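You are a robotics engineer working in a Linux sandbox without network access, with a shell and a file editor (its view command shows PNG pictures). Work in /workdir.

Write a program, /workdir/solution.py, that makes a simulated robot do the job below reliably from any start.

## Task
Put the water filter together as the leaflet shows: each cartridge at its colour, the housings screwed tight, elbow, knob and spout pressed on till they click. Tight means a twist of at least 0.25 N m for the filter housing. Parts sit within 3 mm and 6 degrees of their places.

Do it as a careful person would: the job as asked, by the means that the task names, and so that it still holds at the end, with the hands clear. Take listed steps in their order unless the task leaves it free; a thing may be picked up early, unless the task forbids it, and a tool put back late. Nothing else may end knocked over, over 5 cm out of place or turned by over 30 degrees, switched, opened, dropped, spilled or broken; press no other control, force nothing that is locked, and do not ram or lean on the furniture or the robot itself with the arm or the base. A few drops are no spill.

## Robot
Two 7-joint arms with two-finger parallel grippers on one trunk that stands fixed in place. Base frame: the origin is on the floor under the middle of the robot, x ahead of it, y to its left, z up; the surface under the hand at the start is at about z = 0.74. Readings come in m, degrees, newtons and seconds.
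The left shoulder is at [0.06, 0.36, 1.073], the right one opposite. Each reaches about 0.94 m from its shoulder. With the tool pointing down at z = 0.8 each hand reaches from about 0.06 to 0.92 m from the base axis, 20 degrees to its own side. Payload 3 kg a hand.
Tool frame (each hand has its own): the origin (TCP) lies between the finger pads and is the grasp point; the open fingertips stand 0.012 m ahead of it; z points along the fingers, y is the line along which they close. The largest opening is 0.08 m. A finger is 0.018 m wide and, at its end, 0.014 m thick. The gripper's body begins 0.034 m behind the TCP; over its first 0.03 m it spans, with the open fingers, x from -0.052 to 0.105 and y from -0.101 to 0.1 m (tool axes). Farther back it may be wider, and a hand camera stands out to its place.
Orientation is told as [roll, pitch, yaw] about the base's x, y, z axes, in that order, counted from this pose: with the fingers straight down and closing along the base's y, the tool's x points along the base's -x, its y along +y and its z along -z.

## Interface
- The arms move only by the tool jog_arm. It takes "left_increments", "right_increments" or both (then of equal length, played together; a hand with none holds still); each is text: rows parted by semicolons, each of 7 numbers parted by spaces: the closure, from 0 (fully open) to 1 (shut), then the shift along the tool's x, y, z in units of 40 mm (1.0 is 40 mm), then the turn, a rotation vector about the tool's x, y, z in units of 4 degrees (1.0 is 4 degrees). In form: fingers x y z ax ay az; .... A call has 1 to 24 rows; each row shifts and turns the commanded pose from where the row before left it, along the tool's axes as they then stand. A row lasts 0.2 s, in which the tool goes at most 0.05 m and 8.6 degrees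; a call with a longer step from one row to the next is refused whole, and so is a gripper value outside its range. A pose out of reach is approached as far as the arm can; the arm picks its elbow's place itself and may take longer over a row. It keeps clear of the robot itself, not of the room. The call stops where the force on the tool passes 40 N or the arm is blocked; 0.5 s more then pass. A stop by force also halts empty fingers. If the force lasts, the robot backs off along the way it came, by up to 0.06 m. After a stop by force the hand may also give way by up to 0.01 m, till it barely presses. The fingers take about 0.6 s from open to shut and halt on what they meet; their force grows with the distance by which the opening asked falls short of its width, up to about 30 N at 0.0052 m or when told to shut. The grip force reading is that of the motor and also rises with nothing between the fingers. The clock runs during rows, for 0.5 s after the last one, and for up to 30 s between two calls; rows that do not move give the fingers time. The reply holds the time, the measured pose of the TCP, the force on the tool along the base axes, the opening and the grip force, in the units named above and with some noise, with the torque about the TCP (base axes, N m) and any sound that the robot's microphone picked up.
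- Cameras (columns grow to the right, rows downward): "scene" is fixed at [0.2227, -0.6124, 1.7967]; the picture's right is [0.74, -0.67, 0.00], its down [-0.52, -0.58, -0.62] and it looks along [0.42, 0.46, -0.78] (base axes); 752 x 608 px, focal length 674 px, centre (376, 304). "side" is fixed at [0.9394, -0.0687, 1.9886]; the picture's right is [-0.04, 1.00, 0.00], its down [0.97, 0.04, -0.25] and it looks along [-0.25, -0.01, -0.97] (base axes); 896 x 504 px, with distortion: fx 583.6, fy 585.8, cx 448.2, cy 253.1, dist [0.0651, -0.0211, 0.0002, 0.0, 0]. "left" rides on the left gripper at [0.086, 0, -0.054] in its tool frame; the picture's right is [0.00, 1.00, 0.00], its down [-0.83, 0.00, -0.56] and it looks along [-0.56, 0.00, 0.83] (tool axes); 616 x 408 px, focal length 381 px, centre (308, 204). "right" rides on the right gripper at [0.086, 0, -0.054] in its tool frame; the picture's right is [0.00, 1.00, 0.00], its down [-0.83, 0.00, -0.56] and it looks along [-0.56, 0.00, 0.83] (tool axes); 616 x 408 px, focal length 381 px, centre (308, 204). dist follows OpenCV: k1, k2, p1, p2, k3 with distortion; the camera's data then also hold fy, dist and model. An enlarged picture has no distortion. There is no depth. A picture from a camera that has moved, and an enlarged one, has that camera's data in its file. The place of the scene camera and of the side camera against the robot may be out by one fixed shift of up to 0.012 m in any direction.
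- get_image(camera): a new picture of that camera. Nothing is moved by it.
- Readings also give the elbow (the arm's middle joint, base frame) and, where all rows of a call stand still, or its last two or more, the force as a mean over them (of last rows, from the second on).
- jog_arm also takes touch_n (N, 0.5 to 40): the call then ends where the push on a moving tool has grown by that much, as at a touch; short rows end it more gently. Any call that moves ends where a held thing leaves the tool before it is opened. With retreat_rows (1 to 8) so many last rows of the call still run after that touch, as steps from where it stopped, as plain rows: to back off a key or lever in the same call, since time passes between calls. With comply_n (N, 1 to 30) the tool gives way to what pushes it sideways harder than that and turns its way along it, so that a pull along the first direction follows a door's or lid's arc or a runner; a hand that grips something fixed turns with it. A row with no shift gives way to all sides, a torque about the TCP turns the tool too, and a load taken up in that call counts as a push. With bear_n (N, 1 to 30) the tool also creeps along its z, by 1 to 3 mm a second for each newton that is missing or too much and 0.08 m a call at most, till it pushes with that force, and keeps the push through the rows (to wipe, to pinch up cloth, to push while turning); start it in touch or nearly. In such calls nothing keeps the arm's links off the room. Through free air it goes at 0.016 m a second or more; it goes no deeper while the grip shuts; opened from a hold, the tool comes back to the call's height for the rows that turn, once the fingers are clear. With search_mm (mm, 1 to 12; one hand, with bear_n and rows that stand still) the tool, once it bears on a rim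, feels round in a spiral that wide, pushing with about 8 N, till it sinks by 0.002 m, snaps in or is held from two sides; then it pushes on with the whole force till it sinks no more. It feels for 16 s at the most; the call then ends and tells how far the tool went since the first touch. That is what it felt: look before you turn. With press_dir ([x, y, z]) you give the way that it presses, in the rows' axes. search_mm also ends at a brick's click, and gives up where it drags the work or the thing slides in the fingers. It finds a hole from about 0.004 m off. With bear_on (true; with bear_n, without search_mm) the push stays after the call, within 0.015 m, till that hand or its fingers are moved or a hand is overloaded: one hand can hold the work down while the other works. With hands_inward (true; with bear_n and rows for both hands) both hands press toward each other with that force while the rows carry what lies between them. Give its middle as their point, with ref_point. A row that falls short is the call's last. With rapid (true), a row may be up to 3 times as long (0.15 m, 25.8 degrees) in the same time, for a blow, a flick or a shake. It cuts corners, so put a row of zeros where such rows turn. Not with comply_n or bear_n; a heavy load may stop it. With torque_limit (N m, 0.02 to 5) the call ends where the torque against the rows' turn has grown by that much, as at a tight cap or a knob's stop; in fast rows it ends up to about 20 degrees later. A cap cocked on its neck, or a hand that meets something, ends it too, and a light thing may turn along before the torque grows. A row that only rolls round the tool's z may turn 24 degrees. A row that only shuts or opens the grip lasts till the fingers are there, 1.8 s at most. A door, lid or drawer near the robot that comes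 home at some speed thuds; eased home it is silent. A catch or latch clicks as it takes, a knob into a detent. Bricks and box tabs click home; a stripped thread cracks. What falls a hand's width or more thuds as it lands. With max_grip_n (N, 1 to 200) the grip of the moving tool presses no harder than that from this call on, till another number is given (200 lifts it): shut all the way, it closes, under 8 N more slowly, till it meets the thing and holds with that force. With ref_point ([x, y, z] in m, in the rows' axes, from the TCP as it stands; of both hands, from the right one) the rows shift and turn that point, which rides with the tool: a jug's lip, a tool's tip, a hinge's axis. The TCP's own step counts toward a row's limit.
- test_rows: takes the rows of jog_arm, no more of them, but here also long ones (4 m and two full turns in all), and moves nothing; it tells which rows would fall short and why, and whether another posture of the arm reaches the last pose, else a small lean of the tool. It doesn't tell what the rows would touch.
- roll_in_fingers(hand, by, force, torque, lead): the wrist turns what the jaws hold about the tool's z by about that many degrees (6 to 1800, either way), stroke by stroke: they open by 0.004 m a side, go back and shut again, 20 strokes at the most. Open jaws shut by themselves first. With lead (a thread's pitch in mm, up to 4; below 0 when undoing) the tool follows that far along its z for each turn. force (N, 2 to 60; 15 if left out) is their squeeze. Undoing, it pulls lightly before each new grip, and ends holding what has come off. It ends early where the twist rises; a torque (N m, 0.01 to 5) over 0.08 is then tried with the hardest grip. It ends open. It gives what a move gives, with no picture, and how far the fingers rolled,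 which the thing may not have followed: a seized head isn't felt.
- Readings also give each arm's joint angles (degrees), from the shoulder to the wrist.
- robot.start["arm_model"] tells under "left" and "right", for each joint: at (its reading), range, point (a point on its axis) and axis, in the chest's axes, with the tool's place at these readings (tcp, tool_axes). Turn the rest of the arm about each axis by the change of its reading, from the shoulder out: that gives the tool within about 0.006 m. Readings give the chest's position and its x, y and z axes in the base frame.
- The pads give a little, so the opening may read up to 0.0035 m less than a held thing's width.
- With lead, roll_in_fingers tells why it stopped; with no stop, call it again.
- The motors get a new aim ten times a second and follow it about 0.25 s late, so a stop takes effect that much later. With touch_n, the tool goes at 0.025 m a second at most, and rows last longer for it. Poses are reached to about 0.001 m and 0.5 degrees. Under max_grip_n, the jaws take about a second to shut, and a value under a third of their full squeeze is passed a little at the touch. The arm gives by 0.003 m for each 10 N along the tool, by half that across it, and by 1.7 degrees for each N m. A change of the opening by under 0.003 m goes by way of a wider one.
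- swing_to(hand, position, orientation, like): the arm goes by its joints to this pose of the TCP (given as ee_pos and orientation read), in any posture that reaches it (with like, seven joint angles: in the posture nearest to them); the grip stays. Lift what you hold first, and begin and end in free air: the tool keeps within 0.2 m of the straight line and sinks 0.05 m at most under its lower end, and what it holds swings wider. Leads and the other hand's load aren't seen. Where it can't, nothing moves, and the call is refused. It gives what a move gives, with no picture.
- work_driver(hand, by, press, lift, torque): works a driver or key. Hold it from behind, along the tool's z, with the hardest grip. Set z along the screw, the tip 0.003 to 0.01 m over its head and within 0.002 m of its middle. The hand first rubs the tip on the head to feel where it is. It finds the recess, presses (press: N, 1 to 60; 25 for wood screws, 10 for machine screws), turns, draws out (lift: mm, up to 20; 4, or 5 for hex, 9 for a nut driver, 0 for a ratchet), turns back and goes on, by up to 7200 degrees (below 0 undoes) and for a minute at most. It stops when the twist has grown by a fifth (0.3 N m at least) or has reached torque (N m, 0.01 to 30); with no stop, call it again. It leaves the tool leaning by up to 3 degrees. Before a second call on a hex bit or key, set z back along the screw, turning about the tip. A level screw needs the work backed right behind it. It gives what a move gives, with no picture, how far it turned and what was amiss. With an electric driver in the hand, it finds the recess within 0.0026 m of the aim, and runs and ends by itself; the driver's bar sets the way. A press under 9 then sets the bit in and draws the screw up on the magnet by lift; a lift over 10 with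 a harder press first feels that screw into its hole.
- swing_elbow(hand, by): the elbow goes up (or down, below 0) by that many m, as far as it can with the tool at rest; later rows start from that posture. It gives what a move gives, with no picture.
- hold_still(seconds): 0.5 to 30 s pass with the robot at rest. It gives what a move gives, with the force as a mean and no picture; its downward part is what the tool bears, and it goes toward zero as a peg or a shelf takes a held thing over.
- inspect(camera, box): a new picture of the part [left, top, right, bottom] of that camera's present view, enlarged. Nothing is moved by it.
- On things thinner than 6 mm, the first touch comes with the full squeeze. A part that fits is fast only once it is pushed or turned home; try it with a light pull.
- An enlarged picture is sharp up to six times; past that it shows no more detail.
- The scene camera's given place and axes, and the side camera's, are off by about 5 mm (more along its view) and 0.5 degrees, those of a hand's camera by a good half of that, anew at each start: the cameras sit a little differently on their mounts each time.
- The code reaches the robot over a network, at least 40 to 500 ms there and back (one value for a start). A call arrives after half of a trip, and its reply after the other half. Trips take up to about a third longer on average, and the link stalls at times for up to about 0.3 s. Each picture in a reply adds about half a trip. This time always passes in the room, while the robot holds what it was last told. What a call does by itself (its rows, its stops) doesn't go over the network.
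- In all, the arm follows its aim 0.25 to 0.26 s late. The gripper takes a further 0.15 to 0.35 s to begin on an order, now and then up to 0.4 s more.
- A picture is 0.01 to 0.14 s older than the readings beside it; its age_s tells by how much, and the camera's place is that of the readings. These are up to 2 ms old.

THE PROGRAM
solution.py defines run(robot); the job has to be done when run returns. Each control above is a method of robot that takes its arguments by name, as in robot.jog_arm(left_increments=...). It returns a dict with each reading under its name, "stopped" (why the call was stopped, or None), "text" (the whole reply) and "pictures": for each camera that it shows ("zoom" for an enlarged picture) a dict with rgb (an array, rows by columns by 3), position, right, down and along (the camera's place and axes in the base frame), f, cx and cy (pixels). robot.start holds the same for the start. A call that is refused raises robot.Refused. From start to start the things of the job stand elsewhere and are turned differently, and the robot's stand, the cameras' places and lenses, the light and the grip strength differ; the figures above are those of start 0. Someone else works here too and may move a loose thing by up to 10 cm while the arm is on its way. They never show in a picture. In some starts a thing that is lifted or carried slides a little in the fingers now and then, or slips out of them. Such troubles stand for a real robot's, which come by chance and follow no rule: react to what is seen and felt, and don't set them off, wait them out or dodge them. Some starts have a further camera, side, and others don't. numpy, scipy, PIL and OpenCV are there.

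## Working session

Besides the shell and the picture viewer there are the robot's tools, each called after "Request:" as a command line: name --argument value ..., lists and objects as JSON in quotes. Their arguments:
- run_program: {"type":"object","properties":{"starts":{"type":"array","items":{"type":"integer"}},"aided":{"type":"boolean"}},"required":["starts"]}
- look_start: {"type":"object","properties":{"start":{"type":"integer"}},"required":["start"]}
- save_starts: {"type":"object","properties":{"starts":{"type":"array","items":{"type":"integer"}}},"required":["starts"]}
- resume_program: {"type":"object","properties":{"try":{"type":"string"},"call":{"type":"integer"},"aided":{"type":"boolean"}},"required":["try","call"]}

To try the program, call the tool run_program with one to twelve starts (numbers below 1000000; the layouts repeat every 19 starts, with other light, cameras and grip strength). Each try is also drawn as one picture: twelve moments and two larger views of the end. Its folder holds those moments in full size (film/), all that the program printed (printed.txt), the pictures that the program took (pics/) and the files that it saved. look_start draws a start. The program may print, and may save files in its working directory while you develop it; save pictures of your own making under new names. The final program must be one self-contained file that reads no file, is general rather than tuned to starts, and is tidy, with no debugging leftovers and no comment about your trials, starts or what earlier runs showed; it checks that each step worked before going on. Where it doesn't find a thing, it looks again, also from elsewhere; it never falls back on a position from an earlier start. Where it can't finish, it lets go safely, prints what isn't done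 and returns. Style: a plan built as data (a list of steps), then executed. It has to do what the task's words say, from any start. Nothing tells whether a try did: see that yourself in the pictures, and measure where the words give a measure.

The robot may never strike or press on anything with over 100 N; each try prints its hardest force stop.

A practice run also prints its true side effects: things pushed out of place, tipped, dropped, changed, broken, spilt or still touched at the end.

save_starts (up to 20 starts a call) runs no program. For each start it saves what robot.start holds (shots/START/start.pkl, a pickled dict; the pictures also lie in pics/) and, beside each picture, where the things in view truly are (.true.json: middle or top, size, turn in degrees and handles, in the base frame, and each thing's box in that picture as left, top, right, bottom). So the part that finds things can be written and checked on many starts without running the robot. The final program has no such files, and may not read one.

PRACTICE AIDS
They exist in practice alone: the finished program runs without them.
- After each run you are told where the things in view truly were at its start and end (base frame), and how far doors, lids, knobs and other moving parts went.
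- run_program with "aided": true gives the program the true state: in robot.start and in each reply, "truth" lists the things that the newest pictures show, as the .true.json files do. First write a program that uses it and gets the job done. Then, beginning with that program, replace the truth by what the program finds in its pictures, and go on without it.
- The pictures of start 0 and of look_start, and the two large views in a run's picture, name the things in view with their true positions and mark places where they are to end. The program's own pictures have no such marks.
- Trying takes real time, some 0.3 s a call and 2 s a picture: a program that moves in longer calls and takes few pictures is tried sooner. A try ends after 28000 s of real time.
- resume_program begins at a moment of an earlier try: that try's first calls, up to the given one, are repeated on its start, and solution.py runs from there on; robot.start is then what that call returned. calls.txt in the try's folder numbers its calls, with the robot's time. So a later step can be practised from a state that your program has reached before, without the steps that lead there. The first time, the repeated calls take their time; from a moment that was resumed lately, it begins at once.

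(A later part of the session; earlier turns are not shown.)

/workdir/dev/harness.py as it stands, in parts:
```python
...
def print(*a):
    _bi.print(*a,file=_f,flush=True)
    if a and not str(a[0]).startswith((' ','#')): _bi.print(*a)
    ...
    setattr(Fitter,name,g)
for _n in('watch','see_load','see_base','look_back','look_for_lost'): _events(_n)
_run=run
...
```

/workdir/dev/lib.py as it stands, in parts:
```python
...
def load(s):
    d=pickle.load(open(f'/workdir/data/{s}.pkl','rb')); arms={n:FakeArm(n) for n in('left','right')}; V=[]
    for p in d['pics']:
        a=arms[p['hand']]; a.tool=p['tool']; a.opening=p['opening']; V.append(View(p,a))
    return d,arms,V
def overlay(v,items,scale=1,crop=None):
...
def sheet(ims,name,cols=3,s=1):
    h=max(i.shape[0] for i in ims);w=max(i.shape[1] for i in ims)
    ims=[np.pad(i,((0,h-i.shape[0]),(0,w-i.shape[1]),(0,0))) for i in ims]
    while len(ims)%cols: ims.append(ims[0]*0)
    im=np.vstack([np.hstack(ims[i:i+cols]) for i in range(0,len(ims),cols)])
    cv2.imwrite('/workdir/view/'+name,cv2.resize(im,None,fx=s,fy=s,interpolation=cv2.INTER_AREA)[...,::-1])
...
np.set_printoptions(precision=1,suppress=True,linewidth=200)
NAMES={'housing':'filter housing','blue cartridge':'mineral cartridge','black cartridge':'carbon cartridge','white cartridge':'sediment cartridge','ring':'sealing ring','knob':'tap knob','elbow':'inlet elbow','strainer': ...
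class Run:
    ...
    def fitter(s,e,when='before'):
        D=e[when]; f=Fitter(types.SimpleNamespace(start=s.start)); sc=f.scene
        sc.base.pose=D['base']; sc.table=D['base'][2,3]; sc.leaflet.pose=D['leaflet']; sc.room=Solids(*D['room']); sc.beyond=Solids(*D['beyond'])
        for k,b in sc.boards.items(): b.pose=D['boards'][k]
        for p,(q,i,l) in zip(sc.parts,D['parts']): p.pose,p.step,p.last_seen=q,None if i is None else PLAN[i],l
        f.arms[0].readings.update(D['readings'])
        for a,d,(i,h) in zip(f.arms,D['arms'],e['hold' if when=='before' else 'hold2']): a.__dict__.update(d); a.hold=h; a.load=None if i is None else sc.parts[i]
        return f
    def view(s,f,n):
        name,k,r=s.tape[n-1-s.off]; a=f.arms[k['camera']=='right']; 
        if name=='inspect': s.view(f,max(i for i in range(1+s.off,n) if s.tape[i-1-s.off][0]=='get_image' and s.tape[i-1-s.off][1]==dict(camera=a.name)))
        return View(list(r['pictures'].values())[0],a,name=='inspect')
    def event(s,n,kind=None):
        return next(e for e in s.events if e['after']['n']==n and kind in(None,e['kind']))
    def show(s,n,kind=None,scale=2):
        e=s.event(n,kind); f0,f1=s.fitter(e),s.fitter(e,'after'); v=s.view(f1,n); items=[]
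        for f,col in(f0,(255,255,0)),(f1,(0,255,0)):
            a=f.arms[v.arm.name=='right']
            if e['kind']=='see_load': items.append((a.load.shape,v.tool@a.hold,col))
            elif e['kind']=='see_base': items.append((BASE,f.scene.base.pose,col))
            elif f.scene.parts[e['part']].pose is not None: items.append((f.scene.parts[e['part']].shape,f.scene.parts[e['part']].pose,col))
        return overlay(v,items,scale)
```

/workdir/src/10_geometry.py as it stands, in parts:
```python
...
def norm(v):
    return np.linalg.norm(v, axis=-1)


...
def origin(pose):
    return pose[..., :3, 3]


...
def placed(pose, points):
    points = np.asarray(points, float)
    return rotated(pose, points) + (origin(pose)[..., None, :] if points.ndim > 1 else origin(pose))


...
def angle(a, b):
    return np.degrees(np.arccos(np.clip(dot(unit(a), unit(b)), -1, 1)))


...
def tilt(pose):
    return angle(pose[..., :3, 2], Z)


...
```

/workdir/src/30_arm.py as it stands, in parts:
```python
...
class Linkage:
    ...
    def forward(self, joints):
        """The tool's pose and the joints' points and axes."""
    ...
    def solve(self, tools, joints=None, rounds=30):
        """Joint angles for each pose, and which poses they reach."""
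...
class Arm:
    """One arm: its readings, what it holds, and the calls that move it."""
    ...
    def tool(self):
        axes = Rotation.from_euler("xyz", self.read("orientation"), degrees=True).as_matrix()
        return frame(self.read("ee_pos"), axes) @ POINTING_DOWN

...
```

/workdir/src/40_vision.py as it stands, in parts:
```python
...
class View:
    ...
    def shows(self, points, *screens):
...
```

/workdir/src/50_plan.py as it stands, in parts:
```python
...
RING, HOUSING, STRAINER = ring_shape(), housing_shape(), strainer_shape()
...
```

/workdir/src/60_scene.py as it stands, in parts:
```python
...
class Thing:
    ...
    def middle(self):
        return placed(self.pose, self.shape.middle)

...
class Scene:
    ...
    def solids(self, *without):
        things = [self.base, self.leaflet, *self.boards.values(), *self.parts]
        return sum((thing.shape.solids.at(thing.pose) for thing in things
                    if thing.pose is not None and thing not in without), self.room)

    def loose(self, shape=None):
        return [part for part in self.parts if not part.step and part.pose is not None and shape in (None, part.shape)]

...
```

```bash
cd /workdir/dev; ./ln 025_start36 96 112 200; echo; ./ln 025_start35 710 736 210; echo; ./ln 025_start35 786 794 200; echo; ./ln 025_start50 668 673 200;  ./ln 025_start50 696 701 200
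```

```text
# load ring dtool [-0.1 -0.3 -2. ] [-0.7 -0.1 0.7] sup 0.80 err [-0.2 -0. -0.2] tilt 0.8/1 hd 80/177.0
# base True [0.3 -0.1 0. ] 0.12 sup 0.77 err [-0.2 2.1 16.7] tilt 0.0/0 hd 0/-90.0
 97 t174 swing l [695. 128.1 908.4] [-0.9,-9.8,160.6] F [0.1,-0.4,-0.9] M [0.0,0.0,-0.01] w 0.0535 
 98 t176 l (10,1.00) [695.5 127.6 824. ] [-0.8,-9.9,161.2] F [0.16,0.12,-0.24] M [-0.03,0.0,-0.03] w 0.0536 
# load ring dtool [0.4 -0.2 0.3] [0.5 1.3 -0.6] sup 0.83 err [0.4 0.2 -0.3] tilt 1.4/2 hd 81/176.0
# base True [-0.2 0.1 0. ] 0.11 sup 0.70 err [-0.3 2.1 16.7] tilt 0.0/0 hd 0/-90.0
 100 t178 l (1,1.00) {touch_n: 4} [695.6 127.1 819.1] [-0.5,-10.6,160.8] F [-0.1,0.2,-0.6] M [0.0,0.01,0.02] w 0.0536 
 101 t179 l (1,1.00) {touch_n: 4} [695.2 127.4 813. ] [-0.3,-11.1,160.2] F [0.0,0.5,0.4] M [-0.02,0.02,-0.02] w 0.0536 
 102 t180 l (1,1.00) {touch_n: 4} [695.9 128. 808. ] [-0.3,-11.1,160.2] F [0.2,-0.4,-0.3] M [0.01,-0.02,-0.03] w 0.0536 
 103 t181 l (1,1.00) {touch_n: 4} [695.6 127.8 802.1] [-0.3,-11.1,160.2] F [-0.3,-0.1,-0.8] M [0.02,-0.01,-0.01] w 0.0536 
 104 t182 l (2,1.00) {touch_n: 3} [695.6 128.2 795.9] [-0.3,-11.1,160.2] F [0.3,0.0,0.4] M [-0.01,-0.02,0.03] w 0.0536 
# load ring dtool [0. -0. 0.] [0.1 0.1 -0.2] sup 0.84 err [0.4 0.8 -0.5] tilt 0.3/1 hd 80/175.0
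# base True [-0. 0.3 0. ] 0.13 sup 0.80 err [-0.4 2.4 16.7] tilt 0.0/0 hd 0/-90.0
 106 t184 l (1,1.00) {touch_n: 4} [694.8 128.4 787.9] [-0.3,-11.0,160.2] F [0.4,0.4,0.2] M [-0.07,0.02,-0.03] w 0.0536 
 107 t185 l (1,0.18) [694.5 128.5 788. ] [0.0,-11.1,160.4] F [-0.86,1.3,2.46] M [-0.01,0.0,-0.01] w 0.0632 [r1 the force on the tool passed its limit at 40 N (the readings are from after the ]
 108 t187 l (4,0.18) [703.1 126.4 832.3] [0.0,-11.0,160.4] F [-0.1,0.2,0.2] M [0.01,0.03,0.0] w 0.0652 
 109 t188 l (3,0.00) [703.1 126.4 832.3] [0.0,-11.0,160.4] F [0.04,0.07,-0.08] M [-0.02,-0.02,0.01] w 0.0802 
 111 t190 l (3,0.00) [703.7 126.1 908.8] [0.0,-11.0,160.4] F [-0.7,0.5,1.0] M [-0.05,0.05,0.0] w 0.0802 
 112 t191 swing l [723.4 182.9 907.8] [0.1,-11.0,160.4] F [-1.1,-0.7,-0.2] M [-0.01,-0.02,0.02] w 0.0802 

 711 t976 swing r [792.5 -211.9 911.7] [-4.2,14.3,20.7] F [0.1,0.1,0.3] M [0.02,0.03,0.0] w 0.0802 
 712 t978 r (12,0.00) [793.3 -210. 800.8] [-4.2,14.2,20.7] F [0.27,0.1,0.05] M [0.02,0.0,-0.02] w 0.0802 
# watch spout [835.1 -353.3 756.5] err [0.5 -1.9 1.4] tilt 94.1/94 hd -174/-174.0
 714 t984 r (3,0.71) [793.6 -209.9 799.4] [-3.9,15.8,20.5] F [0.2,0.4,-0.9] M [0.0,-0.02,-0.02] w 0.0227 [right hand out of reach,approached as far as the arm can: row 1 (row 1: the arm is stretched; short by 0
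 715 t985 r (1,0.71) {touch_n: 8} [792.4 -210.5 797.3] [-4.3,16.1,20.4] F [0.0,-1.0,-0.5] M [0.03,0.02,0.0] w 0.0227 [right hand out of reach,approached as far as the arm can: row 1 (row 1: the arm is stretched
spout clicke..nto its post: reaching: fell short
 716 t986 hold_ r {seconds: 1} [792.4 -210.5 797.4] [-4.3,16.1,20.4] F [-0.07,0.24,0.06] M [0.0,-0.01,0.0] w 0.0227 
 717 t988 r (1,0.56) [792.4 -210.5 797.5] [-4.3,16.1,20.4] F [0.21,0.17,0.08] M [-0.03,0.01,0.02] w 0.0349 
 718 t989 r (4,0.56) [792.6 -207.9 809.2] [-4.3,16.1,20.4] F [-0.1,0.9,0.9] M [-0.04,0.0,-0.02] w 0.0349 [right hand out of reach,approached as far as the arm can: row 2 (row 2: the arm is stretched; short by 0
freeing the ..ing the hand: letting go: fell short
 719 t990 r (4,0.00) [787.8 -208.6 905.4] [-3.8,16.1,20.5] F [-0.5,-0.1,-0.4] M [0.01,0.01,-0.01] w 0.0799 
 720 t993 swing r [720.6 -340.5 1018.3] [-0.2,4.8,33.8] F [0.1,0.4,0.1] M [-0.02,0.05,0.01] w 0.0799 
 722 t995 swing r [720.9 -230.3 1017.9] [-0.3,4.7,-33.4] F [-0.3,-0.3,-0.2] M [0.03,0.02,-0.02] w 0.0799 
 724 t998 swing r [749.2 -301.2 1044.4] [-0.2,15.1,16.7] F [0.0,-0.2,0.8] M [-0.02,-0.03,0.03] w 0.0799 
# LEG spout [804.2 -285.3 750.9] tilt 94 -> [493.8 -44.6 756.7] right p22 a-30 t26 r-114/16 c18.5 f0 swNone
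 726 t1014 swing r [703.1 -228.1 911.7] [3.2,26.4,-112.9] F [0.5,0.4,-0.6] M [0.01,0.02,0.0] w 0.0799 
 729 t1016 swing r [757.7 -251.9 911.4] [3.0,26.3,-112.8] F [0.1,0.6,0.3] M [0.01,-0.03,0.0] w 0.0799 
 730 t1019 r (12,0.00) [757.5 -252.7 797.2] [2.7,26.3,-113.3] F [0.5,0.05,-0.36] M [0.02,0.03,0.02] w 0.0799 
# watch spout [835.6 -353.7 756.9] err [1. -2.3 1.6] tilt 94.3/94 hd -174/-174.0
 732 t1024 r (3,0.71) [759.1 -251.6 793.7] [2.7,26.2,-112.7] F [0.07,-0.03,0.23] M [-0.02,-0.03,0.02] w 0.023 
 733 t1026 r (1,0.71) {touch_n: 8} [765.1 -238.8 766.4] [2.1,26.3,-112.9] F [0.2,-0.1,0.5] M [0.0,0.0,0.01] w 0.023 
 734 t1026 r (1,0.71) {touch_n: 8} [766. -237.5 762.1] [2.1,26.3,-112.9] F [-0.5,-1.1,-0.2] M [0.02,-0.02,-0.02] w 0.023 
 735 t1027 r (1,0.71) {touch_n: 8} [767. -236. 758.1] [2.7,26.3,-112.7] F [0.6,-1.3,0.4] M [0.0,0.0,-0.01] w 0.023 
 736 t1028 r (1,1.00) {max_grip_n: 200} [768.5 -236.5 764.5] [3.1,26.4,-112.5] F [-0.56,-0.03,6.34] M [-0.02,-0.02,0.03] w 0.0 
spout clicke..nto its post: the fingers closed to 0.000 m on the spout

 786 t1132 swing r [557.4 -148.2 909.7] [-1.6,-18.9,46.8] F [-0.3,-0.4,0.6] M [-0.04,0.01,0.0] w 0.0802 
 787 t1136 r (12,0.00) [557.6 -147.4 801.1] [-2.1,-19.5,46.9] F [0.08,-0.2,-0.31] M [0.05,-0.01,0.0] w 0.0802 
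# watch spout [581.9 -125. 756.7] err [1.6 2.2 1.6] tilt 94.2/94 hd 136/136.0
 789 t1140 r (3,0.52) [559.4 -148.7 795.9] [0.1,-19.1,46.2] F [-0.06,0.19,-0.24] M [-0.01,0.02,0.02] w 0.0379 
 790 t1141 r (1,0.52) {touch_n: 8} [565.4 -140.5 769. ] [0.1,-19.1,46.3] F [0.4,0.4,0.5] M [-0.01,0.01,0.01] w 0.0379 
 791 t1142 r (1,0.52) {touch_n: 8} [567.2 -140.8 763.8] [0.1,-19.2,46.2] F [0.3,0.7,-0.8] M [-0.05,-0.03,0.0] w 0.0379 
 792 t1143 r (1,0.52) {touch_n: 8} [567.9 -140.3 761.4] [0.1,-19.1,46.2] F [-2.0,-0.2,0.8] M [0.0,-0.01,-0.03] w 0.0376 ["r1 TOUCH
spout clicke..nto its post: reaching: r1 TOUCH
 793 t1145 hold_ r {seconds: 1} [567.8 -140.3 761.4] [0.1,-19.1,46.2] F [-0.74,-0.15,0.45] M [0.0,0.01,-0.01] w 0.0376 
 794 t1146 r (1,0.38) [564.7 -138.1 762.3] [0.1,-19.1,46.0] F [-5.75,2.46,2.76] M [-0.05,-0.1,0.0] w 0.0482 

# watch elbow [733.7 -323.2 762.2] err [-0.1 -1.6 0.2] tilt 71.8/73 hd 151/-5.0
 669 t1179 r (3,0.47) [719.4 -281.5 798.9] [-22.3,38.8,79.1] F [0.19,0.11,-0.24] M [0.01,0.0,0.01] w 0.0418 
 670 t1180 r (1,0.47) {touch_n: 8} [728.2 -300.2 778.1] [-22.9,38.6,78.7] F [-0.9,0.3,0.5] M [0.02,-0.02,-0.02] w 0.0418 
 671 t1182 r (1,0.47) {touch_n: 8} [728.8 -303.1 774.6] [-22.9,38.6,78.7] F [0.3,-0.1,0.6] M [-0.03,0.0,0.0] w 0.0418 
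 672 t1183 r (1,0.47) {touch_n: 8} [728.8 -304.3 772.8] [-22.8,38.6,78.3] F [-0.4,-0.8,0.7] M [0.02,0.04,0.01] w 0.0418 ["r1 TOUCH
elbow clicke..to the inlet: reaching: r1 TOUCH
 673 t1185 hold_ r {seconds: 1} [728.9 -304.2 772.8] [-22.9,38.6,78.2] F [-0.17,-0.52,0.23] M [0.0,-0.01,0.02] w 0.0418 
# watch elbow [733.6 -323.3 762.4] err [-0.1 -1.6 0.2] tilt 72.3/73 hd 151/-5.0
 697 t1239 r (3,0.47) [719.2 -281. 799.6] [-22.8,39.0,78.6] F [-0.1,0.06,-0.14] M [0.01,0.04,-0.02] w 0.0419 
 698 t1241 r (1,0.47) {touch_n: 8} [727.7 -299.8 778.2] [-22.8,39.1,78.6] F [-0.7,-0.3,0.3] M [0.03,-0.02,0.02] w 0.0419 
 699 t1242 r (1,0.47) {touch_n: 8} [729.6 -303.8 774.4] [-22.8,39.0,78.6] F [-0.5,-0.8,0.0] M [0.02,0.01,-0.02] w 0.0419 
 700 t1243 r (1,0.47) {touch_n: 8} [729.8 -303.7 772.6] [-22.6,38.9,78.8] F [-1.2,3.2,5.7] M [0.05,0.2,-0.08] w 0.0419 
elbow clicke..to the inlet: reaching: None
 701 t1245 hold_ r {seconds: 1} [729.8 -303.7 772.6] [-22.5,38.9,78.8] F [-0.83,3.47,5.82] M [0.08,0.2,-0.1] w 0.0418 
```

```bash
cd /workdir/dev; export OMP_NUM_THREADS=1; grep -c crack ../runs/02[2-5]*/log.txt | grep -v ":0"; grep -l "out of reach" ../runs/02[2-5]*/log.txt; python - <<'EOF'
from lib import *
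R=Run('025_start35')
a=Arm(types.SimpleNamespace(start=R.start),'right',dict(R.start))
print(np.degrees(a.linkage.limits).T)
for n in (711,712,714,715,718,719):
    name,k,r=R.tape[n-1]; a.readings.update(r)
    j,ok=a.linkage.solve(a.tool[None]); P=a.linkage.forward(a.joints)[1]
    print(n,np.degrees(a.joints),np.degrees(j[0]),ok,norm(P[5]-P[1])*1e3,norm(P[5]-P[0])*1e3,[l for l in r['text'].split('\n') if 'reach' in l])
import glob
for d in sorted(glob.glob('/workdir/runs/025*')):
    R=Run(d.split('/')[-1]); m=[]
    for i,(name,k,r) in enumerate(R.tape):
        for h in('left','right'):
            if f'{h}_joint angles' in r and (k.get('hand')==h or f'{h}_increments' in k): m.append((r[f'{h}_joint angles'][3],i+1,h[0],name[:3]))
    print(d[-7:],sorted(m)[:3], sorted(m)[-1])
EOF
```

```text
../runs/022_start13/log.txt
../runs/022_start14/log.txt
../runs/022_start8/log.txt
../runs/025_start35/log.txt
[[-156.  -94. -156.   34. -156.  -25. -199.]
 [ 156.   94.  156.  166.  156.  171.  109.]]
711 [13.9 61.9 -1.9 42.6 -4.4 89.1 -7.8] [13.2 61.9 -0.3 42.7 -5.8 89.1 -7.4] [ True] 712.5636211066825 712.5636211066825 []
712 [13.9 71.  -1.8 42.4 -4.4 80.2 -6.9] [13.3 71.  -0.4 42.4 -5.7 80.2 -6.5] [ True] 712.7342227129766 712.7342227129767 []
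714 [13.8 78.1 -2.3 29.3 -3.7 87.7 -7.3] [13.5 75.7 -1.1 34.  -4.8 85.7 -7. ] [False] 719.200729350523 719.200729350523 ['right hand out of reach, approached as far as the arm can: row 1 (row 1: the arm is stretched; short by 0.007 m and 5.0 degrees)']
715 [13.7 78.8 -1.5 28.3 -4.8 88.4 -7. ] [13.6 75.9 -1.1 34.  -5.2 85.8 -6.8] [False] 719.3123045518312 719.3123045518313 ['right hand out of reach, approached as far as the arm can: row 1 (row 1: the arm is stretched; short by 0.032 m and 5.0 degrees)']
718 [13.9 78.1 -1.5 27.9 -4.7 89.5 -6.9] [13.8 74.9 -1.1 34.  -5.2 86.7 -6.7] [False] 719.3416843678756 719.3416843678756 ['right hand out of reach, approached as far as the arm can: row 2 (row 2: the arm is stretched; short by 0.011 m and 0.0 degrees)']
719 [15.2 64.2 -4.5 39.3 -1.9 91.9 -8.2] [13.5 64.5 -0.3 38.7 -5.5 92.3 -7.2] [ True] 715.1022529633775 715.1022529633775 []
start35 [(27.9, 718, 'r', 'jog'), (28.3, 715, 'r', 'jog'), (28.3, 717, 'r', 'jog')] (156.7, 497, 'r', 'swi')
start36 [(36.2, 547, 'r', 'jog'), (36.3, 548, 'r', 'jog'), (37.2, 613, 'r', 'swi')] (153.5, 723, 'r', 'swi')
start37 [(38.4, 265, 'r', 'swi'), (44.0, 267, 'r', 'swi'), (48.7, 271, 'r', 'jog')] (153.5, 283, 'r', 'swi')
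start45 [(36.4, 287, 'r', 'swi'), (38.0, 285, 'r', 'swi'), (43.4, 732, 'r', 'swi')] (165.4, 535, 'r', 'swi')
start49 [(36.4, 194, 'r', 'jog'), (36.5, 195, 'r', 'jog'), (37.6, 358, 'r', 'jog')] (153.6, 210, 'r', 'swi')
start50 [(31.0, 333, 'r', 'jog'), (31.0, 334, 'r', 'jog'), (42.7, 228, 'l', 'swi')] (164.1, 409, 'r', 'swi')
```

```bash
cd /workdir; cat src/10_geometry.py src/40_vision.py; awk 'length>120{print FILENAME": "FNR": "length}' src/*.py; python -m pyflakes --version; python -m pycodestyle --version
```

```text
"""Puts the water filter together as its leaflet shows.

Everything is found with the two hand cameras, by fitting the outlines of the parts' known shapes.
PLAN lists the leaflet's steps.  Each step is repeated until the part is seen (and, where the task
asks for it, felt) to be home: find it, choose a hand and a grasp, carry it, fit it, check it.
A part that cannot go home in one move is first stood upright on a free spot.

Poses are 4 x 4 matrices in the robot's base frame, in metres; shapes are written in millimetres.
"""
from dataclasses import dataclass, field, replace
from functools import cache, cached_property

import cv2
import numpy as np
from scipy.linalg import block_diag
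from scipy.spatial.transform import Rotation

MM = 1e-3
TABLE = 0.74
X, Y, Z = np.eye(3)
POINTING_DOWN = np.diag([-1.0, 1.0, -1.0, 1.0])


class Trouble(Exception):
    """A move or a check went wrong; the step may be tried again."""


# ---------------------------------------------------------------------------------------- geometry

def norm(v):
    return np.linalg.norm(v, axis=-1)


def unit(v):
    v = np.asarray(v, float)
    return v / (norm(v)[..., None] + 1e-12)


def dot(a, b):
    return np.einsum("...i,...i->...", a, b)


def frame(position=(0, 0, 0), axes=np.eye(3)):
    position, axes = np.asarray(position, float), np.asarray(axes, float)
    pose = np.zeros(np.broadcast_shapes(position.shape[:-1], axes.shape[:-2]) + (4, 4))
    pose[..., :3, :3], pose[..., :3, 3], pose[..., 3, 3] = axes, position, 1
    return pose


def spin(vector):
    """The turn by a rotation vector in radians."""
    vector = np.asarray(vector, float)
    axes = Rotation.from_rotvec(vector.reshape(-1, 3)).as_matrix()
    return frame(axes=axes.reshape(vector.shape + (3,)))


def turn(axis, degrees):
    return spin(np.radians(np.asarray(degrees, float))[..., None] * axis)


def turn_vector(pose):
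    axes = pose[..., :3, :3]
    return Rotation.from_matrix(axes.reshape(-1, 3, 3)).as_rotvec().reshape(axes.shape[:-1])


def inverse(pose):
    axes = np.swapaxes(pose[..., :3, :3], -1, -2)
    return frame(-(axes @ pose[..., :3, 3:])[..., 0], axes)


def origin(pose):
    return pose[..., :3, 3]


def rotated(pose, vectors):
    return np.asarray(vectors, float) @ np.swapaxes(pose[..., :3, :3], -1, -2)


def placed(pose, points):
    points = np.asarray(points, float)
    return rotated(pose, points) + (origin(pose)[..., None, :] if points.ndim > 1 else origin(pose))


def moved(pose, by):
    return frame(by) @ pose


def about(point, rotation):
    return frame(point) @ rotation @ frame(-np.asarray(point))


def blend(a, b, share):
    share = np.asarray(share, float)[..., None]
    axes = (spin(share * turn_vector(b @ inverse(a))) @ a)[..., :3, :3]
    return frame(origin(a) + share * (origin(b) - origin(a)), axes)


def apart(a, b):
    """How far two poses differ, in metres and in degrees."""
    return norm(origin(a) - origin(b)), np.degrees(norm(turn_vector(a @ inverse(b))))


def angle(a, b):
    return np.degrees(np.arccos(np.clip(dot(unit(a), unit(b)), -1, 1)))


def wrapped(degrees):
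    return (degrees + 180) % 360 - 180


def heading(pose):
    return np.degrees(np.arctan2(pose[..., 1, 0] - pose[..., 0, 1], pose[..., 0, 0] + pose[..., 1, 1]))


def tilt(pose):
    return angle(pose[..., :3, 2], Z)


def grid(*ranges):
    return np.stack(np.meshgrid(*ranges, indexing="ij"), -1).reshape(-1, len(ranges))


class Solids:
    """Rods (end, end, radius, bore) and boxes (pose, half sizes)."""

    def __init__(self, rods=(), boxes=()):
        self.rods, self.boxes = list(rods), list(boxes)

    def __add__(self, other):
        return Solids(self.rods + other.rods, self.boxes + other.boxes)

    def at(self, pose):
        return Solids([(placed(pose, a), placed(pose, b), *radii) for a, b, *radii in self.rods],
                      [(pose @ box, half) for box, half in self.boxes])

    def distance(self, points, horizon=0.1):
        """Signed distance from each point to the nearest solid, up to the horizon."""
        flat = np.ascontiguousarray(points.reshape(-1, 3).T, np.float32)
        nearest = np.full(flat.shape[1], horizon, np.float32)
        if not flat.size:
            return nearest.reshape(points.shape[:-1])
        low, high = flat.min(1) - horizon, flat.max(1) + horizon
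        for a, b, radius, bore in self.rods:
            if (np.minimum(a, b) - radius > high).any() or (np.maximum(a, b) + radius < low).any():
                continue
            offset = flat - np.float32((a + b) / 2)[:, None]
            along = np.float32(unit(b - a)) @ offset
            side = np.sqrt(np.maximum(np.einsum("ij,ij->j", offset, offset) - along ** 2, 0)) - np.float32(radius)
            if bore:
                side = np.maximum(side, np.float32(bore - radius) - side)
            end = np.abs(along) - np.float32(norm(b - a) / 2)
            outside = np.sqrt(np.maximum(side, 0) ** 2 + np.maximum(end, 0) ** 2)
            np.minimum(nearest, outside + np.minimum(np.maximum(side, end), 0), out=nearest)
        for box, half in self.boxes:
            span = np.abs(box[:3, :3]) @ half
            if (origin(box) - span > high).any() or (origin(box) + span < low).any():
                continue
            over = np.abs(np.float32(box[:3, :3].T) @ (flat - np.float32(origin(box))[:, None]))
            over -= np.float32(half)[:, None]
            inside = np.minimum(over.max(0), 0)
            np.maximum(over, 0, out=over)
            np.minimum(nearest, np.sqrt(np.einsum("ij,ij->j", over, over)) + inside, out=nearest)
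        return nearest.reshape(points.shape[:-1])

    @cached_property
    def bounds(self):
        """A ball around each rod: centres and radii."""
        ends = np.array([rod[:2] for rod in self.rods]).reshape(-1, 2, 3)
        return ends.mean(1), np.hypot(norm(ends[:, 1] - ends[:, 0]) / 2, [rod[2] for rod in self.rods])

    def hide(self, points, eye, grow=-0.4 * MM):
        """Which of the points lie behind a solid, seen from the eye."""
        rays, hidden = eye - points, np.zeros(len(points), bool)
        centres, radii = self.bounds
        sights = unit(rays)
        offsets = eye - centres
        misses = dot(offsets, offsets) - (np.maximum(sights @ offsets.T, 0) ** 2).max(0, initial=0)
        for index in np.flatnonzero(misses < radii ** 2):
            a, b, radius, bore = self.rods[index]
            axis, offset = unit(b - a), points - a
            height, rise = offset @ axis, rays @ axis + 1e-12
            across = dot(rays, rays) - rise ** 2 + 1e-12
            mixed = dot(offset, rays) - height * rise
            root = mixed ** 2 - across * (dot(offset, offset) - height ** 2)
            width, hollow = (np.sqrt(np.maximum(root + across * r ** 2, 0)) for r in (radius + grow, bore and bore - grow))
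            ends = (-grow - height) / rise, (norm(b - a) + grow - height) / rise
            for near, far in (-width, -hollow), (hollow, width):
                enter = np.maximum((near - mixed) / across, np.minimum(*ends))
                leave = np.minimum((far - mixed) / across, np.maximum(*ends))
                hidden |= np.maximum(enter, 0) < np.minimum(leave, 1)
        for box, half in self.boxes:
            offset, step = (points - origin(box)) @ box[:3, :3], rays @ box[:3, :3] + 1e-12
            faces = (-half - grow - offset) / step, (half + grow - offset) / step
            enter, leave = np.minimum(*faces).max(-1), np.maximum(*faces).min(-1)
            hidden |= np.maximum(enter, 0) < np.minimum(leave, 1)
        return hidden


def block(xs, ys, zs, pose=np.eye(4)):
    """A box between the given bounds in millimetres."""
    bounds = np.array([xs, ys, zs], float) * MM
    return pose @ frame(bounds.mean(1)), np.abs(bounds[:, 1] - bounds[:, 0]) / 2


def rod(a, b, radius, bore=0):
    """A rod from its measures in millimetres."""
    return np.array(a) * MM, np.array(b) * MM, radius * MM, bore * MM


# ------------------------------------------------------------------------------------------ vision

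def ramp(value, low, high):
    return np.clip((value - low) / (high - low), 0, 1)


def likeness(colour, tone):
    """How well tones (log colour over the table's grey) match a colour, from 0 to 1."""
    red, green, blue = np.moveaxis(tone, -1, 0)
    neutral = ramp(np.abs(red - blue), 0.45, 0.2)
    return {"red": lambda: ramp(red - green, 0.45, 0.75),
            "blue": lambda: ramp(blue - red, 0.25, 0.6),
            "wood": lambda: ramp(red - blue, 0.3, 0.55),
            "brass": lambda: ramp(green - blue, 0.65, 1.0),
            "black": lambda: neutral * ramp(green, -0.3, -0.65),
            "white": lambda: neutral * ramp(green, -0.25, 0.15),
            "shiny": lambda: ramp(green, -0.8, -0.4) * (0.5 + 0.5 * neutral)}[colour]()


def camera_pose(picture):
    axes = Rotation.from_matrix(np.array([picture[key] for key in ("right", "down", "along")]).T)
    return frame(picture["position"], axes.as_matrix())


class View:
    """One picture from a hand's camera, with the fingers that stand in it.

    Colours are judged against the table's grey, which an enlarged picture takes from the last whole one.
    """

    def __init__(self, picture, arm, enlarged=False):
        self.arm, self.mount = arm, camera_pose(picture)
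        self.tool, self.opening = self.mount @ inverse(arm.mount), arm.opening
        self.focus, self.centre = picture["f"], np.array([picture["cx"], picture["cy"]]) - 0.5
        self.rgb = cv2.GaussianBlur(np.asarray(picture["rgb"], np.float32), (0, 0), 0.7)
        self.size = np.array(self.rgb.shape[1::-1])
        if not enlarged:
            pixels = self.rgb[::6, ::6].reshape(-1, 3) + 10
            arm.grey = np.median(pixels[np.argsort(np.ptp(pixels, axis=1) / pixels.sum(1))[:len(pixels) // 2]], 0)
        self.grey = arm.grey
        self.free = np.ones(self.rgb.shape[:2], np.uint8)
        cloud = finger_balls(arm.opening)
        cloud = np.vstack([cloud, cloud[cloud[:, 2] < -0.02] + [0, 0, -0.01, 0.003]])
        centres, local = self.project(placed(self.tool, cloud[:, :3]))
        for centre, radius in zip(centres, (cloud[:, 3] + 1.5 * MM) * self.focus * norm(local) / local[:, 2] ** 2):
            cv2.circle(self.free, tuple(np.int32(centre).tolist()), int(radius), 0, -1)

    @property
    def camera(self):
        return self.mount @ self.arm.lens

    def project(self, points):
        local = placed(inverse(self.camera), points)
        return local[..., :2] / np.maximum(local[..., 2:], 0.01) * self.focus + self.centre, local

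    def shows(self, points, *screens):
        pixels, local = self.project(points)
        shown = (local[:, 2] > 0.03) & (pixels > 4).all(1) & (pixels < self.size - 5).all(1)
        between_fingers = np.abs(dot(points[shown] - origin(self.tool), self.tool[:3, 1])) < self.opening / 2 + 2 * MM
        shown[shown] = between_fingers | (self.free[tuple(np.int32(pixels[shown]).T[::-1])] > 0)
        for solids in screens:
            if shown.any():
                shown[shown] = ~solids.hide(points[shown], origin(self.camera))
        return shown

    def without(self, clouds):
        """The mask of the pixels that show neither the fingers nor the clouds of points."""
        mask = self.free.copy()
        for pixels, local in map(self.project, clouds):
            if (local[:, 2] > 0.03).all():
                cv2.fillConvexPoly(mask, cv2.convexHull(np.int32(np.round(pixels))), 0)
        return mask

    def sample(self, pixels):
        maps = np.float32(pixels).reshape(len(pixels), -1, 2)
        return cv2.remap(self.rgb, maps, None, cv2.INTER_LINEAR, borderMode=cv2.BORDER_REPLICATE).reshape(
            pixels.shape[:-1] + (3,))

    def tone(self, rgb):
        return np.log((rgb + 10) / self.grey)

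    def edges_near(self, pixels, normals, reach):
        """For each pixel, the offset along its normal to the likeliest edge, and that edge's clarity."""
        stride = max(1.0, np.median(reach) / 5)
        steps = stride * np.arange(-int(2 * reach.max() / stride) - 3, int(2 * reach.max() / stride) + 4)
        sideways = normals[:, ::-1] * [1.5, -1.5] * stride
        line = pixels[:, None] + steps[:, None] * normals[:, None]
        left, middle, right = (self.sample(line + k * sideways[:, None]) for k in (-1, 0, 1))
        profile = (left + middle + right) / 3
        slope = norm(profile[:, 2:] - profile[:, :-2])
        strength = np.maximum(slope - 0.67 * norm(left - right)[:, 1:-1], 0) / (profile[:, 1:-1].mean(-1) + 40)
        clarity = strength ** 2 / (strength ** 2 + 0.06 ** 2)
        peaks = (slope[:, 1:-1] >= slope[:, :-2]) & (slope[:, 1:-1] > slope[:, 2:])
        merit = peaks * (clarity * strength ** 0.25)[:, 1:-1] * np.exp(-0.5 * (steps[2:-2] / reach[:, None]) ** 2)
        rows, best = np.arange(len(pixels)), merit.argmax(1) + 1
        before, at, after = (slope[rows, best + k] for k in (-1, 0, 1))
        fraction = np.clip(0.5 * (before - after) / np.minimum(before - 2 * at + after, -1e-6), -1, 1)
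        return steps[best + 1] + stride * fraction, clarity[rows, best] * (merit.max(1) > 0)

    def match(self, shape, pose, reach, screens):
        """Pairs the shape's visible outline with the picture's edges."""
        points, tangents = shape.outline(pose, origin(self.camera))
        shown = self.shows(points, shape.opaque.at(pose), screens)
        if shown.sum() < 4:
            return None
        pixels, local = self.project(points[shown])
        along = (self.project(points[shown] + 1e-4 * tangents[shown])[0] - pixels) / 1e-4
        normals, grain = unit(along)[:, ::-1] * [1, -1], local[:, 2] / self.focus
        offsets, clarity = self.edges_near(pixels, normals, np.maximum(reach / grain, 0.8))
        pull = np.column_stack([normals, -dot(normals, local[:, :2]) / local[:, 2]])
        return Match(shown, points[shown], local, pull, offsets * grain, clarity, grain, norm(along) * grain)


@dataclass
class Match:
    shown: np.ndarray
    points: np.ndarray
    local: np.ndarray
    pull: np.ndarray
    offsets: np.ndarray
    clarity: np.ndarray
    grain: np.ndarray
    lengths: np.ndarray

    @property
    def agreement(self):
        return self.clarity * np.exp(-0.5 * (self.offsets / np.hypot(0.5 * MM, 0.7 * self.grain)) ** 2)


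def fit(shape, pose, views, reaches, slack, screens, axes=np.eye(4), calibrate=()):
    """Moves the shape till its outline lies on the edges of the views.

    The reaches (mm) say how far edges are sought in each round.  The slack (mm, degrees; one value or
    one for each of the axes) says how far the pose may be out.  Arms in calibrate get their lens fitted too.
    """
    stiffness = block_diag(*[axes[:3, :3] / (np.ones(3) * value) ** 2 @ axes[:3, :3].T
                             for value in (np.multiply(slack[0], MM), np.radians(slack[1]))],
                           *[np.eye(3) / (4 * MM) ** 2, np.eye(3) / np.radians(0.6) ** 2] * len(calibrate))
    start = pose
    for reach in np.array(reaches) * MM:
        pivot, rows, offsets, weights, spreads = placed(pose, shape.middle), [], [], [], []
        for view in views:
            match = view.match(shape, pose, reach, screens)
            if match:
                pull = rotated(view.camera, match.pull)
                lens = -np.hstack([match.pull, np.cross(match.local, match.pull)])
                rows.append(np.hstack([pull, np.cross(match.points - pivot, pull)]
                                      + [lens * (arm is view.arm) for arm in calibrate]))
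                offsets.append(match.offsets)
                weights.append(match.clarity)
                spreads.append(np.hypot(0.35 * reach, 0.4 * match.grain))
        if not rows:
            break
        rows, offsets, weights, spreads = map(np.concatenate, (rows, offsets, weights, spreads))
        drift = np.concatenate([pivot - placed(start, shape.middle), turn_vector(pose @ inverse(start))]
                               + [np.r_[origin(arm.lens), turn_vector(arm.lens)] for arm in calibrate])
        step = np.zeros(len(drift))
        for width in 3, 2, 1.5, 1.5:
            trust = 0.2 * weights / spreads ** 2 / (1 + ((offsets - rows @ step) / (width * spreads)) ** 2) ** 2
            step = np.linalg.solve((rows.T * trust) @ rows + stiffness, rows.T @ (trust * offsets) - stiffness @ drift)
        pose = moved(about(pivot, spin(step[3:6])) @ pose, step[:3])
        for arm, change in zip(calibrate, step[6:].reshape(-1, 6)):
            arm.lens = arm.lens @ frame(change[:3]) @ spin(change[3:])
    return pose


def support(shape, pose, views, screens, whole=True):
    """The share of the shape's outline that the views bear out; if whole, what is hidden counts against it."""
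    found, sought, exposed = np.zeros((3, len(shape.edges)))
    for view in views:
        exposed += view.shows(shape.outline(pose, origin(view.camera))[0], shape.opaque.at(pose))
        match = view.match(shape, pose, 0.8 * MM, screens)
        if match:
            found[match.shown] += match.agreement
            sought[match.shown] += 1
    if not whole:
        return found.sum() / (sought.sum() + 3)
    covered = np.minimum(sought, 2).sum() / (np.minimum(exposed, 2).sum() + 1)
    return found.sum() / (sought.sum() + 0.1 * len(shape.edges)) * min(1.2 * covered, 1)


def colouring(shape, pose, views, screens):
    """How far the shape's visible spots have their colours; each colour counts alike."""
    points, colours = placed(pose, shape.spots), np.array(shape.colours)
    shown = np.array([view.shows(points, screens) for view in views])
    tones = np.array([view.tone(view.sample(view.project(points)[0])) for view in views])
    return np.mean([likeness(colour, tones[shown & (colours == colour)]).sum()
                    / (0.5 + (shown & (colours == colour)).sum()) for colour in set(shape.colours)])


def merit(shape, pose, views, screens, whole=True):
    return support(shape, pose, views, screens, whole) * np.sqrt(colouring(shape, pose, views, screens))


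def evidence(shape, pose, views, screens):
    """To choose between nearby poses: the length of outline that is borne out, less a part of what is not."""
    matches = filter(None, (view.match(shape, pose, 0.8 * MM, screens) for view in views))
    length = sum((match.agreement - 0.25) @ np.minimum(match.lengths, 1) for match in matches)
    return max(length, 2) * (0.2 + colouring(shape, pose, views, screens)) ** 2


WIDE, NEAR, FINE = (7, 5, 3, 2, 1.5, 1, 1), (3, 2, 1.4, 1, 0.7, 0.5), (1.2, 0.8, 0.5, 0.4)


def ranked(shape, guesses, views, screens, slack=(8, 12), reaches=WIDE):
    """The guesses, fitted, as (merit, pose), the best first."""
    found = []
    for guess in guesses:
        useful = [view for view in views if view.shows(placed(guess, shape.edges[::4, :3])).any()]
        if useful:
            pose = fit(shape, guess, useful, reaches, slack, screens)
            found.append((merit(shape, pose, useful, screens), pose))
    return sorted(found, key=lambda pair: -pair[0])


def likeliest(shape, guesses, views, screens, flat=()):
    """The best of nearby guesses, fitted, and its merit by what can be seen of it.

    The flat ones are kept flat on the table.  They, and upright ones, are likelier than those aslant.
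    """
    poses = [fit(shape, guess, views, WIDE[1:] + FINE, (2.5, 3), screens) for guess in guesses]
    odds = [np.interp(tilt(pose), [3, 7], [1, 0.75]) for pose in poses] + [0.9] * len(flat)
    poses += [fit(shape, guess, views, WIDE[1:] + FINE, ((5, 5, 0.3), (0.2, 0.2, 4)), screens) for guess in flat]
    pose = poses[np.argmax(np.multiply(odds, [evidence(shape, pose, views, screens) for pose in poses]))]
    return merit(shape, pose, views, screens, whole=False), pose


class Chart:
    """The views laid over each other on level planes, to scan the table for a shape.

    The space that is covered stays blank, and so do the known things (clouds of points).
    """

    CELL, LAYER, MARGIN = 4 * MM, 6 * MM, 52
    CORNER, CELLS = np.array([0.22, -0.76]), np.array([200, 390])

    def __init__(self, views, covered=Solids(), known=()):
        self.views, self.covered, self.layers = [(view, view.without(known)) for view in views], covered, {}
        self.cells = np.pad(self.CORNER + grid(*map(np.arange, self.CELLS)) * self.CELL, [(0, 0), (0, 1)])

    def layer(self, level, colour=None):
        """At one height: the likeness to a colour, or else the edges as vectors of doubled angle."""
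        if (level, colour) not in self.layers:
            plane = frame([*(self.CORNER - self.CELL / 4), TABLE + level * self.LAYER])
            total, weights = 0, 0.15
            for view, mask in self.views:
                local = (inverse(view.camera) @ plane)[:3, [1, 0, 3]] * [self.CELL / 2, self.CELL / 2, 1]
                warp = np.vstack([local[:2] * view.focus + view.centre[:, None] * local[2], local[2]])
                rgb, free = (cv2.warpPerspective(image, warp, tuple(2 * self.CELLS[::-1]), flags=cv2.WARP_INVERSE_MAP | 1)
                             for image in (view.rgb, mask))
                eye = np.float32(origin(view.camera) - origin(plane))
                xs, ys = (np.arange(n, dtype=np.float32) * np.float32(self.CELL) for n in self.CELLS)
                steepness = eye[2] ** 2 / (eye[2] ** 2 + (xs[:, None] - eye[0]) ** 2 + (ys - eye[1]) ** 2)
                weight = cv2.erode(free, np.ones((5, 5)))[::2, ::2] * steepness ** 2
                if colour:
                    value = likeness(colour, view.tone(self.halved(rgb)))[None]
                else:
                    dx, dy = (cv2.Sobel(rgb, -1, *order, scale=0.25) for order in ((0, 1), (1, 0)))
                    xx, yy, xy, light = (cv2.transform(image, np.ones((1, 3))) for image in (dx * dx, dy * dy, dx * dy, rgb))
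                    scale = xx + yy + (0.1 * (light / 3 + 40)) ** 2
                    value = np.array([self.halved(cv2.GaussianBlur(part / scale, (0, 0), 0.9)) for part in (xx - yy, 2 * xy)])
                total, weights = total + weight * value, weights + weight
            total = total * (self.covered.distance(self.cells + plane[2, 3] * Z).reshape(self.CELLS) > 0)
            self.layers[level, colour] = np.pad(np.float32(total / weights), [(0, 0)] + [(self.MARGIN,) * 2] * 2)
        return self.layers[level, colour]

    @staticmethod
    def halved(image):
        return cv2.resize(image, None, fx=0.5, fy=0.5, interpolation=cv2.INTER_AREA)

    def under(self, point, colour=None):
        i, j = np.int32(np.round(point[:2] / self.CELL)) + self.MARGIN
        return self.layer(round((point[2] - TABLE) / self.LAYER), colour)[:, i:i + self.CELLS[0], j:j + self.CELLS[1]]

    def rating(self, shape, rest):
        """For every cell, how well the shape matches when it rests there.  Edges of all directions count alike."""
        zenith = 50 * Z
        points, tangents = shape.outline(rest, zenith)
        chosen = np.flatnonzero((np.abs(tangents[:, 2]) < 0.55) & ~shape.opaque.at(rest).hide(points, zenith))
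        chosen = chosen[np.unique(np.linspace(0, len(chosen) - 1, 60).astype(int))]
        edges = np.zeros(self.CELLS, np.float32)
        ways = unit(tangents[chosen, :2])
        weights = 1 / ((ways @ ways.T) ** 12).sum(1)
        for point, (x, y), weight in zip(points[chosen], ways, weights / weights.sum()):
            for part, factor in zip(self.under(point), (y * y - x * x, -2 * x * y)):
                cv2.scaleAdd(part, factor * weight, edges, edges)
        colours = [self.under(point, colour)[0] for point, colour in zip(placed(rest, shape.spots), shape.colours)]
        return edges * (0.15 + np.mean(colours, 0))

    def candidates(self, shape, taken, count):
        """For each way of resting, the likeliest poses that keep out of the solids that are taken."""
        cells = self.cells
        for rests in shape.rests:
            found, marks = [], []
            vacant = taken.distance(cells + placed(rests[0], shape.middle) + 3 * MM * Z, 0.01).reshape(self.CELLS) > 0
            for rest in rests:
                rating = self.rating(shape, rest) * vacant
                peaks = np.flatnonzero((rating == cv2.dilate(rating, np.ones((7, 7)))) & (rating > 0))
                found += [(rating.flat[k], moved(rest, cells[k])) for k in peaks[np.argsort(-rating.flat[peaks])[:count]]]
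            for _, pose in sorted(found, key=lambda pair: -pair[0]):
                mark = placed(pose, shape.spots)
                if len(marks) < count and all(norm(mark - other).max() > 0.015 for other in marks) \
                        and taken.distance(mark).min() > -6 * MM:
                    marks.append(mark)
                    yield pose
src/10_geometry.py: 185: 123
src/20_shapes.py: 42: 121
src/20_shapes.py: 275: 130
src/30_arm.py: 208: 121
src/40_vision.py: 251: 122
src/40_vision.py: 261: 125
src/40_vision.py: 263: 126
src/40_vision.py: 301: 122
src/60_scene.py: 132: 125
src/60_scene.py: 159: 122
src/60_scene.py: 173: 125
src/60_scene.py: 204: 123
src/60_scene.py: 212: 124
src/70_planner.py: 50: 125
src/70_planner.py: 68: 121
src/70_planner.py: 110: 121
src/70_planner.py: 153: 121
src/70_planner.py: 190: 127
src/70_planner.py: 197: 121
src/70_planner.py: 199: 124
src/70_planner.py: 215: 121
src/70_planner.py: 234: 129
src/70_planner.py: 306: 128
src/70_planner.py: 311: 124
src/70_planner.py: 342: 122
src/70_planner.py: 350: 126
src/70_planner.py: 365: 124
src/80_worker.py: 15: 122
src/80_worker.py: 16: 125
src/80_worker.py: 177: 124
src/80_worker.py: 181: 121
src/85_fitter.py: 9: 128
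src/85_fitter.py: 55: 129
src/85_fitter.py: 99: 123
src/85_fitter.py: 150: 123
src/85_fitter.py: 187: 121
python3.13: No module named pyflakes
python3.13: No module named pycodestyle
```

```bash
cd /workdir/dev; export OMP_NUM_THREADS=1; grep -H "strainer.*slipped" ../runs/0*/log.txt | cut -c1-120; python - <<'EOF'
from lib import *
ims=[]
for name in ('025_start45','025_start49','024_start30'):
    R=Run(name)
    for e in R.events:
        f=None
        if e['kind']=='watch' and e['part'] is not None:
            f=R.fitter(e,'after'); p=f.scene.parts[e['part']]
            if p.shape is STRAINER and p.pose is not None:
                v=R.view(f,e['after']['n']); pose=p.pose
            else: continue
        elif e['kind']=='see_load':
            f=R.fitter(e,'after'); v=R.view(f,e['after']['n'])
            if v.arm.load.shape is not STRAINER: continue
            pose=v.tool@v.arm.hold
        else: continue
        sc=40e-3/ (norm(origin(v.camera)-origin(pose))/v.focus); s=230/sc
        im=overlay(v,[],s,(placed(pose,STRAINER.middle),230)); cv2.putText(im,f"{name[-2:]} {e['after']['n']} t{tilt(pose):.0f}",(2,14),0,0.5,(255,0,0)); ims.append(im)
print(len(ims)); sheet(ims[:18],'k.png',6)
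EOF
```

```text
../runs/024_start30/log.txt:black cartri..t its colour: the strainer slipped out
24
```

View /workdir/view/k.png

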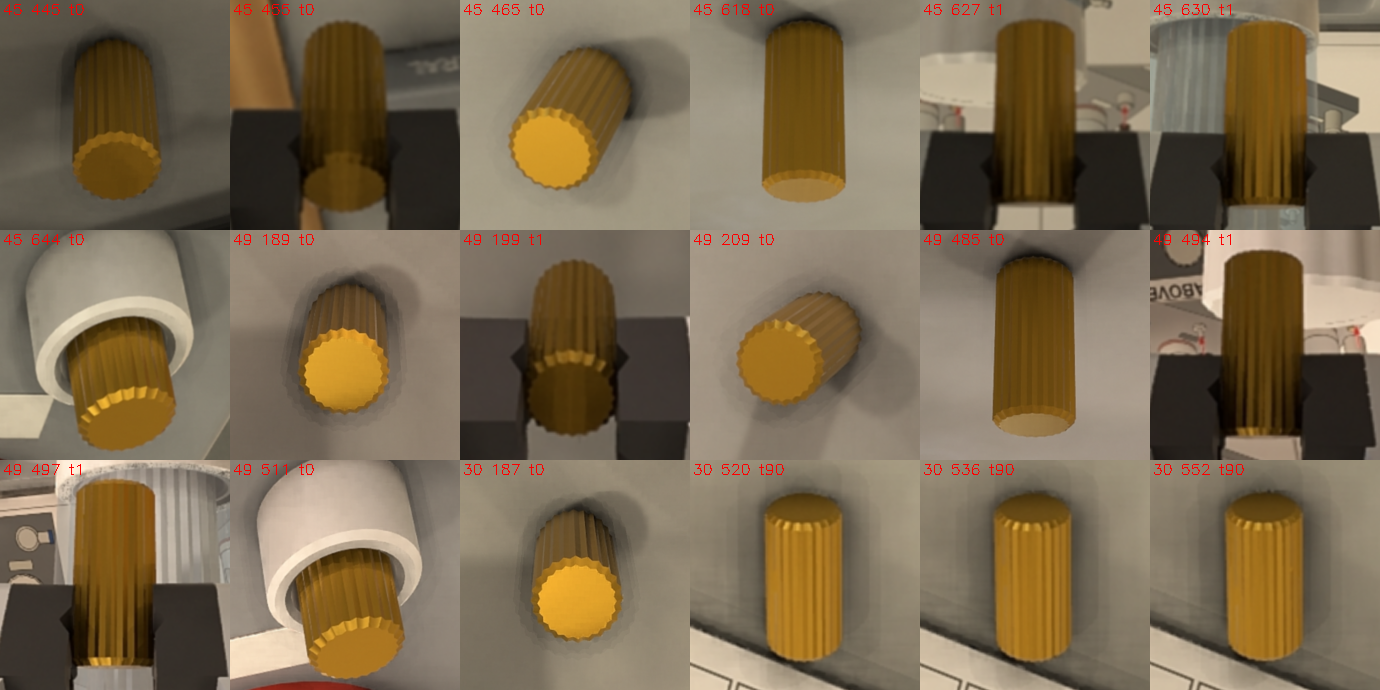

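```bash
cd /workdir/dev; export OMP_NUM_THREADS=1; python - <<'EOF'
from lib import *
import glob
for d in sorted(glob.glob('/workdir/runs/02[2-5]*')):
    try: R=Run(d.split('/')[-1])
    except Exception as e: continue
    T=R.events[-1]['truth']
    allT={}
    for e in R.events:
        for t in e['truth'] or []:
            if 'cartridge' in t['name'] and 'board' not in t['name'] or 'strainer' in t['name']: allT.setdefault(t['name'][:4],[]).append(t.get('tilt'))
    print(d[-11:],{k:(v[0],v[-1]) for k,v in allT.items() if v[0] or v[-1]})
print([t for t in T if 'strain' in t['name'] or 'carbon' in t['name']])
R=Run('024_start30'); e=R.event(204,'look_for_lost'); f=R.fitter(e,'after'); p=f.scene.loose(STRAINER)[0]; ims=[]
for n in range(196,560):
    if R.tape[n-1][0] in('get_image','inspect'):
        v=R.view(f,n)
        if v.shows(p.middle[None],f.scene.solids(p,*f.scene.loose())).all() and norm(origin(v.camera)-p.middle)<0.42:
            sc=45e-3/(norm(origin(v.camera)-p.middle)/v.focus); 
            if sc<45: continue
            im=overlay(v,[],230/sc,(p.middle,230)); cv2.putText(im,f"{n} {angle(origin(v.camera)-p.middle,p.pose[:3,2]):.0f}",(2,14),0,0.5,(255,0,0)); ims.append((angle(origin(v.camera)-p.middle,p.pose[:3,2]),im))
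ims=[i for _,i in sorted(ims,key=lambda x:x[0])]; print(len(ims)); sheet(ims[:6]+ims[-6:],'k.png',6)
EOF
```

```text
/022_start0 {}
022_start13 {}
022_start14 {'carb': (90, 180)}
022_start15 {'carb': (90, 180)}
/022_start3 {'mine': (90, 180)}
/022_start8 {'sedi': (90, 180)}
023_start19 {}
023_start20 {'sedi': (65, 0)}
023_start24 {}
023_start26 {'carb': (90, 0)}
023_start27 {'sedi': (90, 180)}
023_start28 {}
024_start21 {}
024_start23 {}
024_start25 {}
024_start29 {'sedi': (90, 180), 'carb': (90, 0)}
024_start30 {'thim': (0, 90)}
024_start31 {}
025_start35 {'mine': (0, 180)}
025_start36 {}
025_start37 {'carb': (57, 0)}
025_start45 {'carb': (90, 0)}
025_start49 {}
025_start50 {}
[{'name': 'carbon cartridge', 'centre': [0.744, -0.022, 0.821], 'size': [0.036, 0.036, 0.095], 'yaw': 172.0, 'tilt': 0, 'foot_top_z': [0.774, 0.869]}, {'name': 'thimble strainer', 'centre': [0.677, 0.078, 0.788], 'size': [0.013, 0.013, 0.028], 'yaw': -101.0, 'tilt': 0, 'foot_top_z': [0.774, 0.802]}]
25
```

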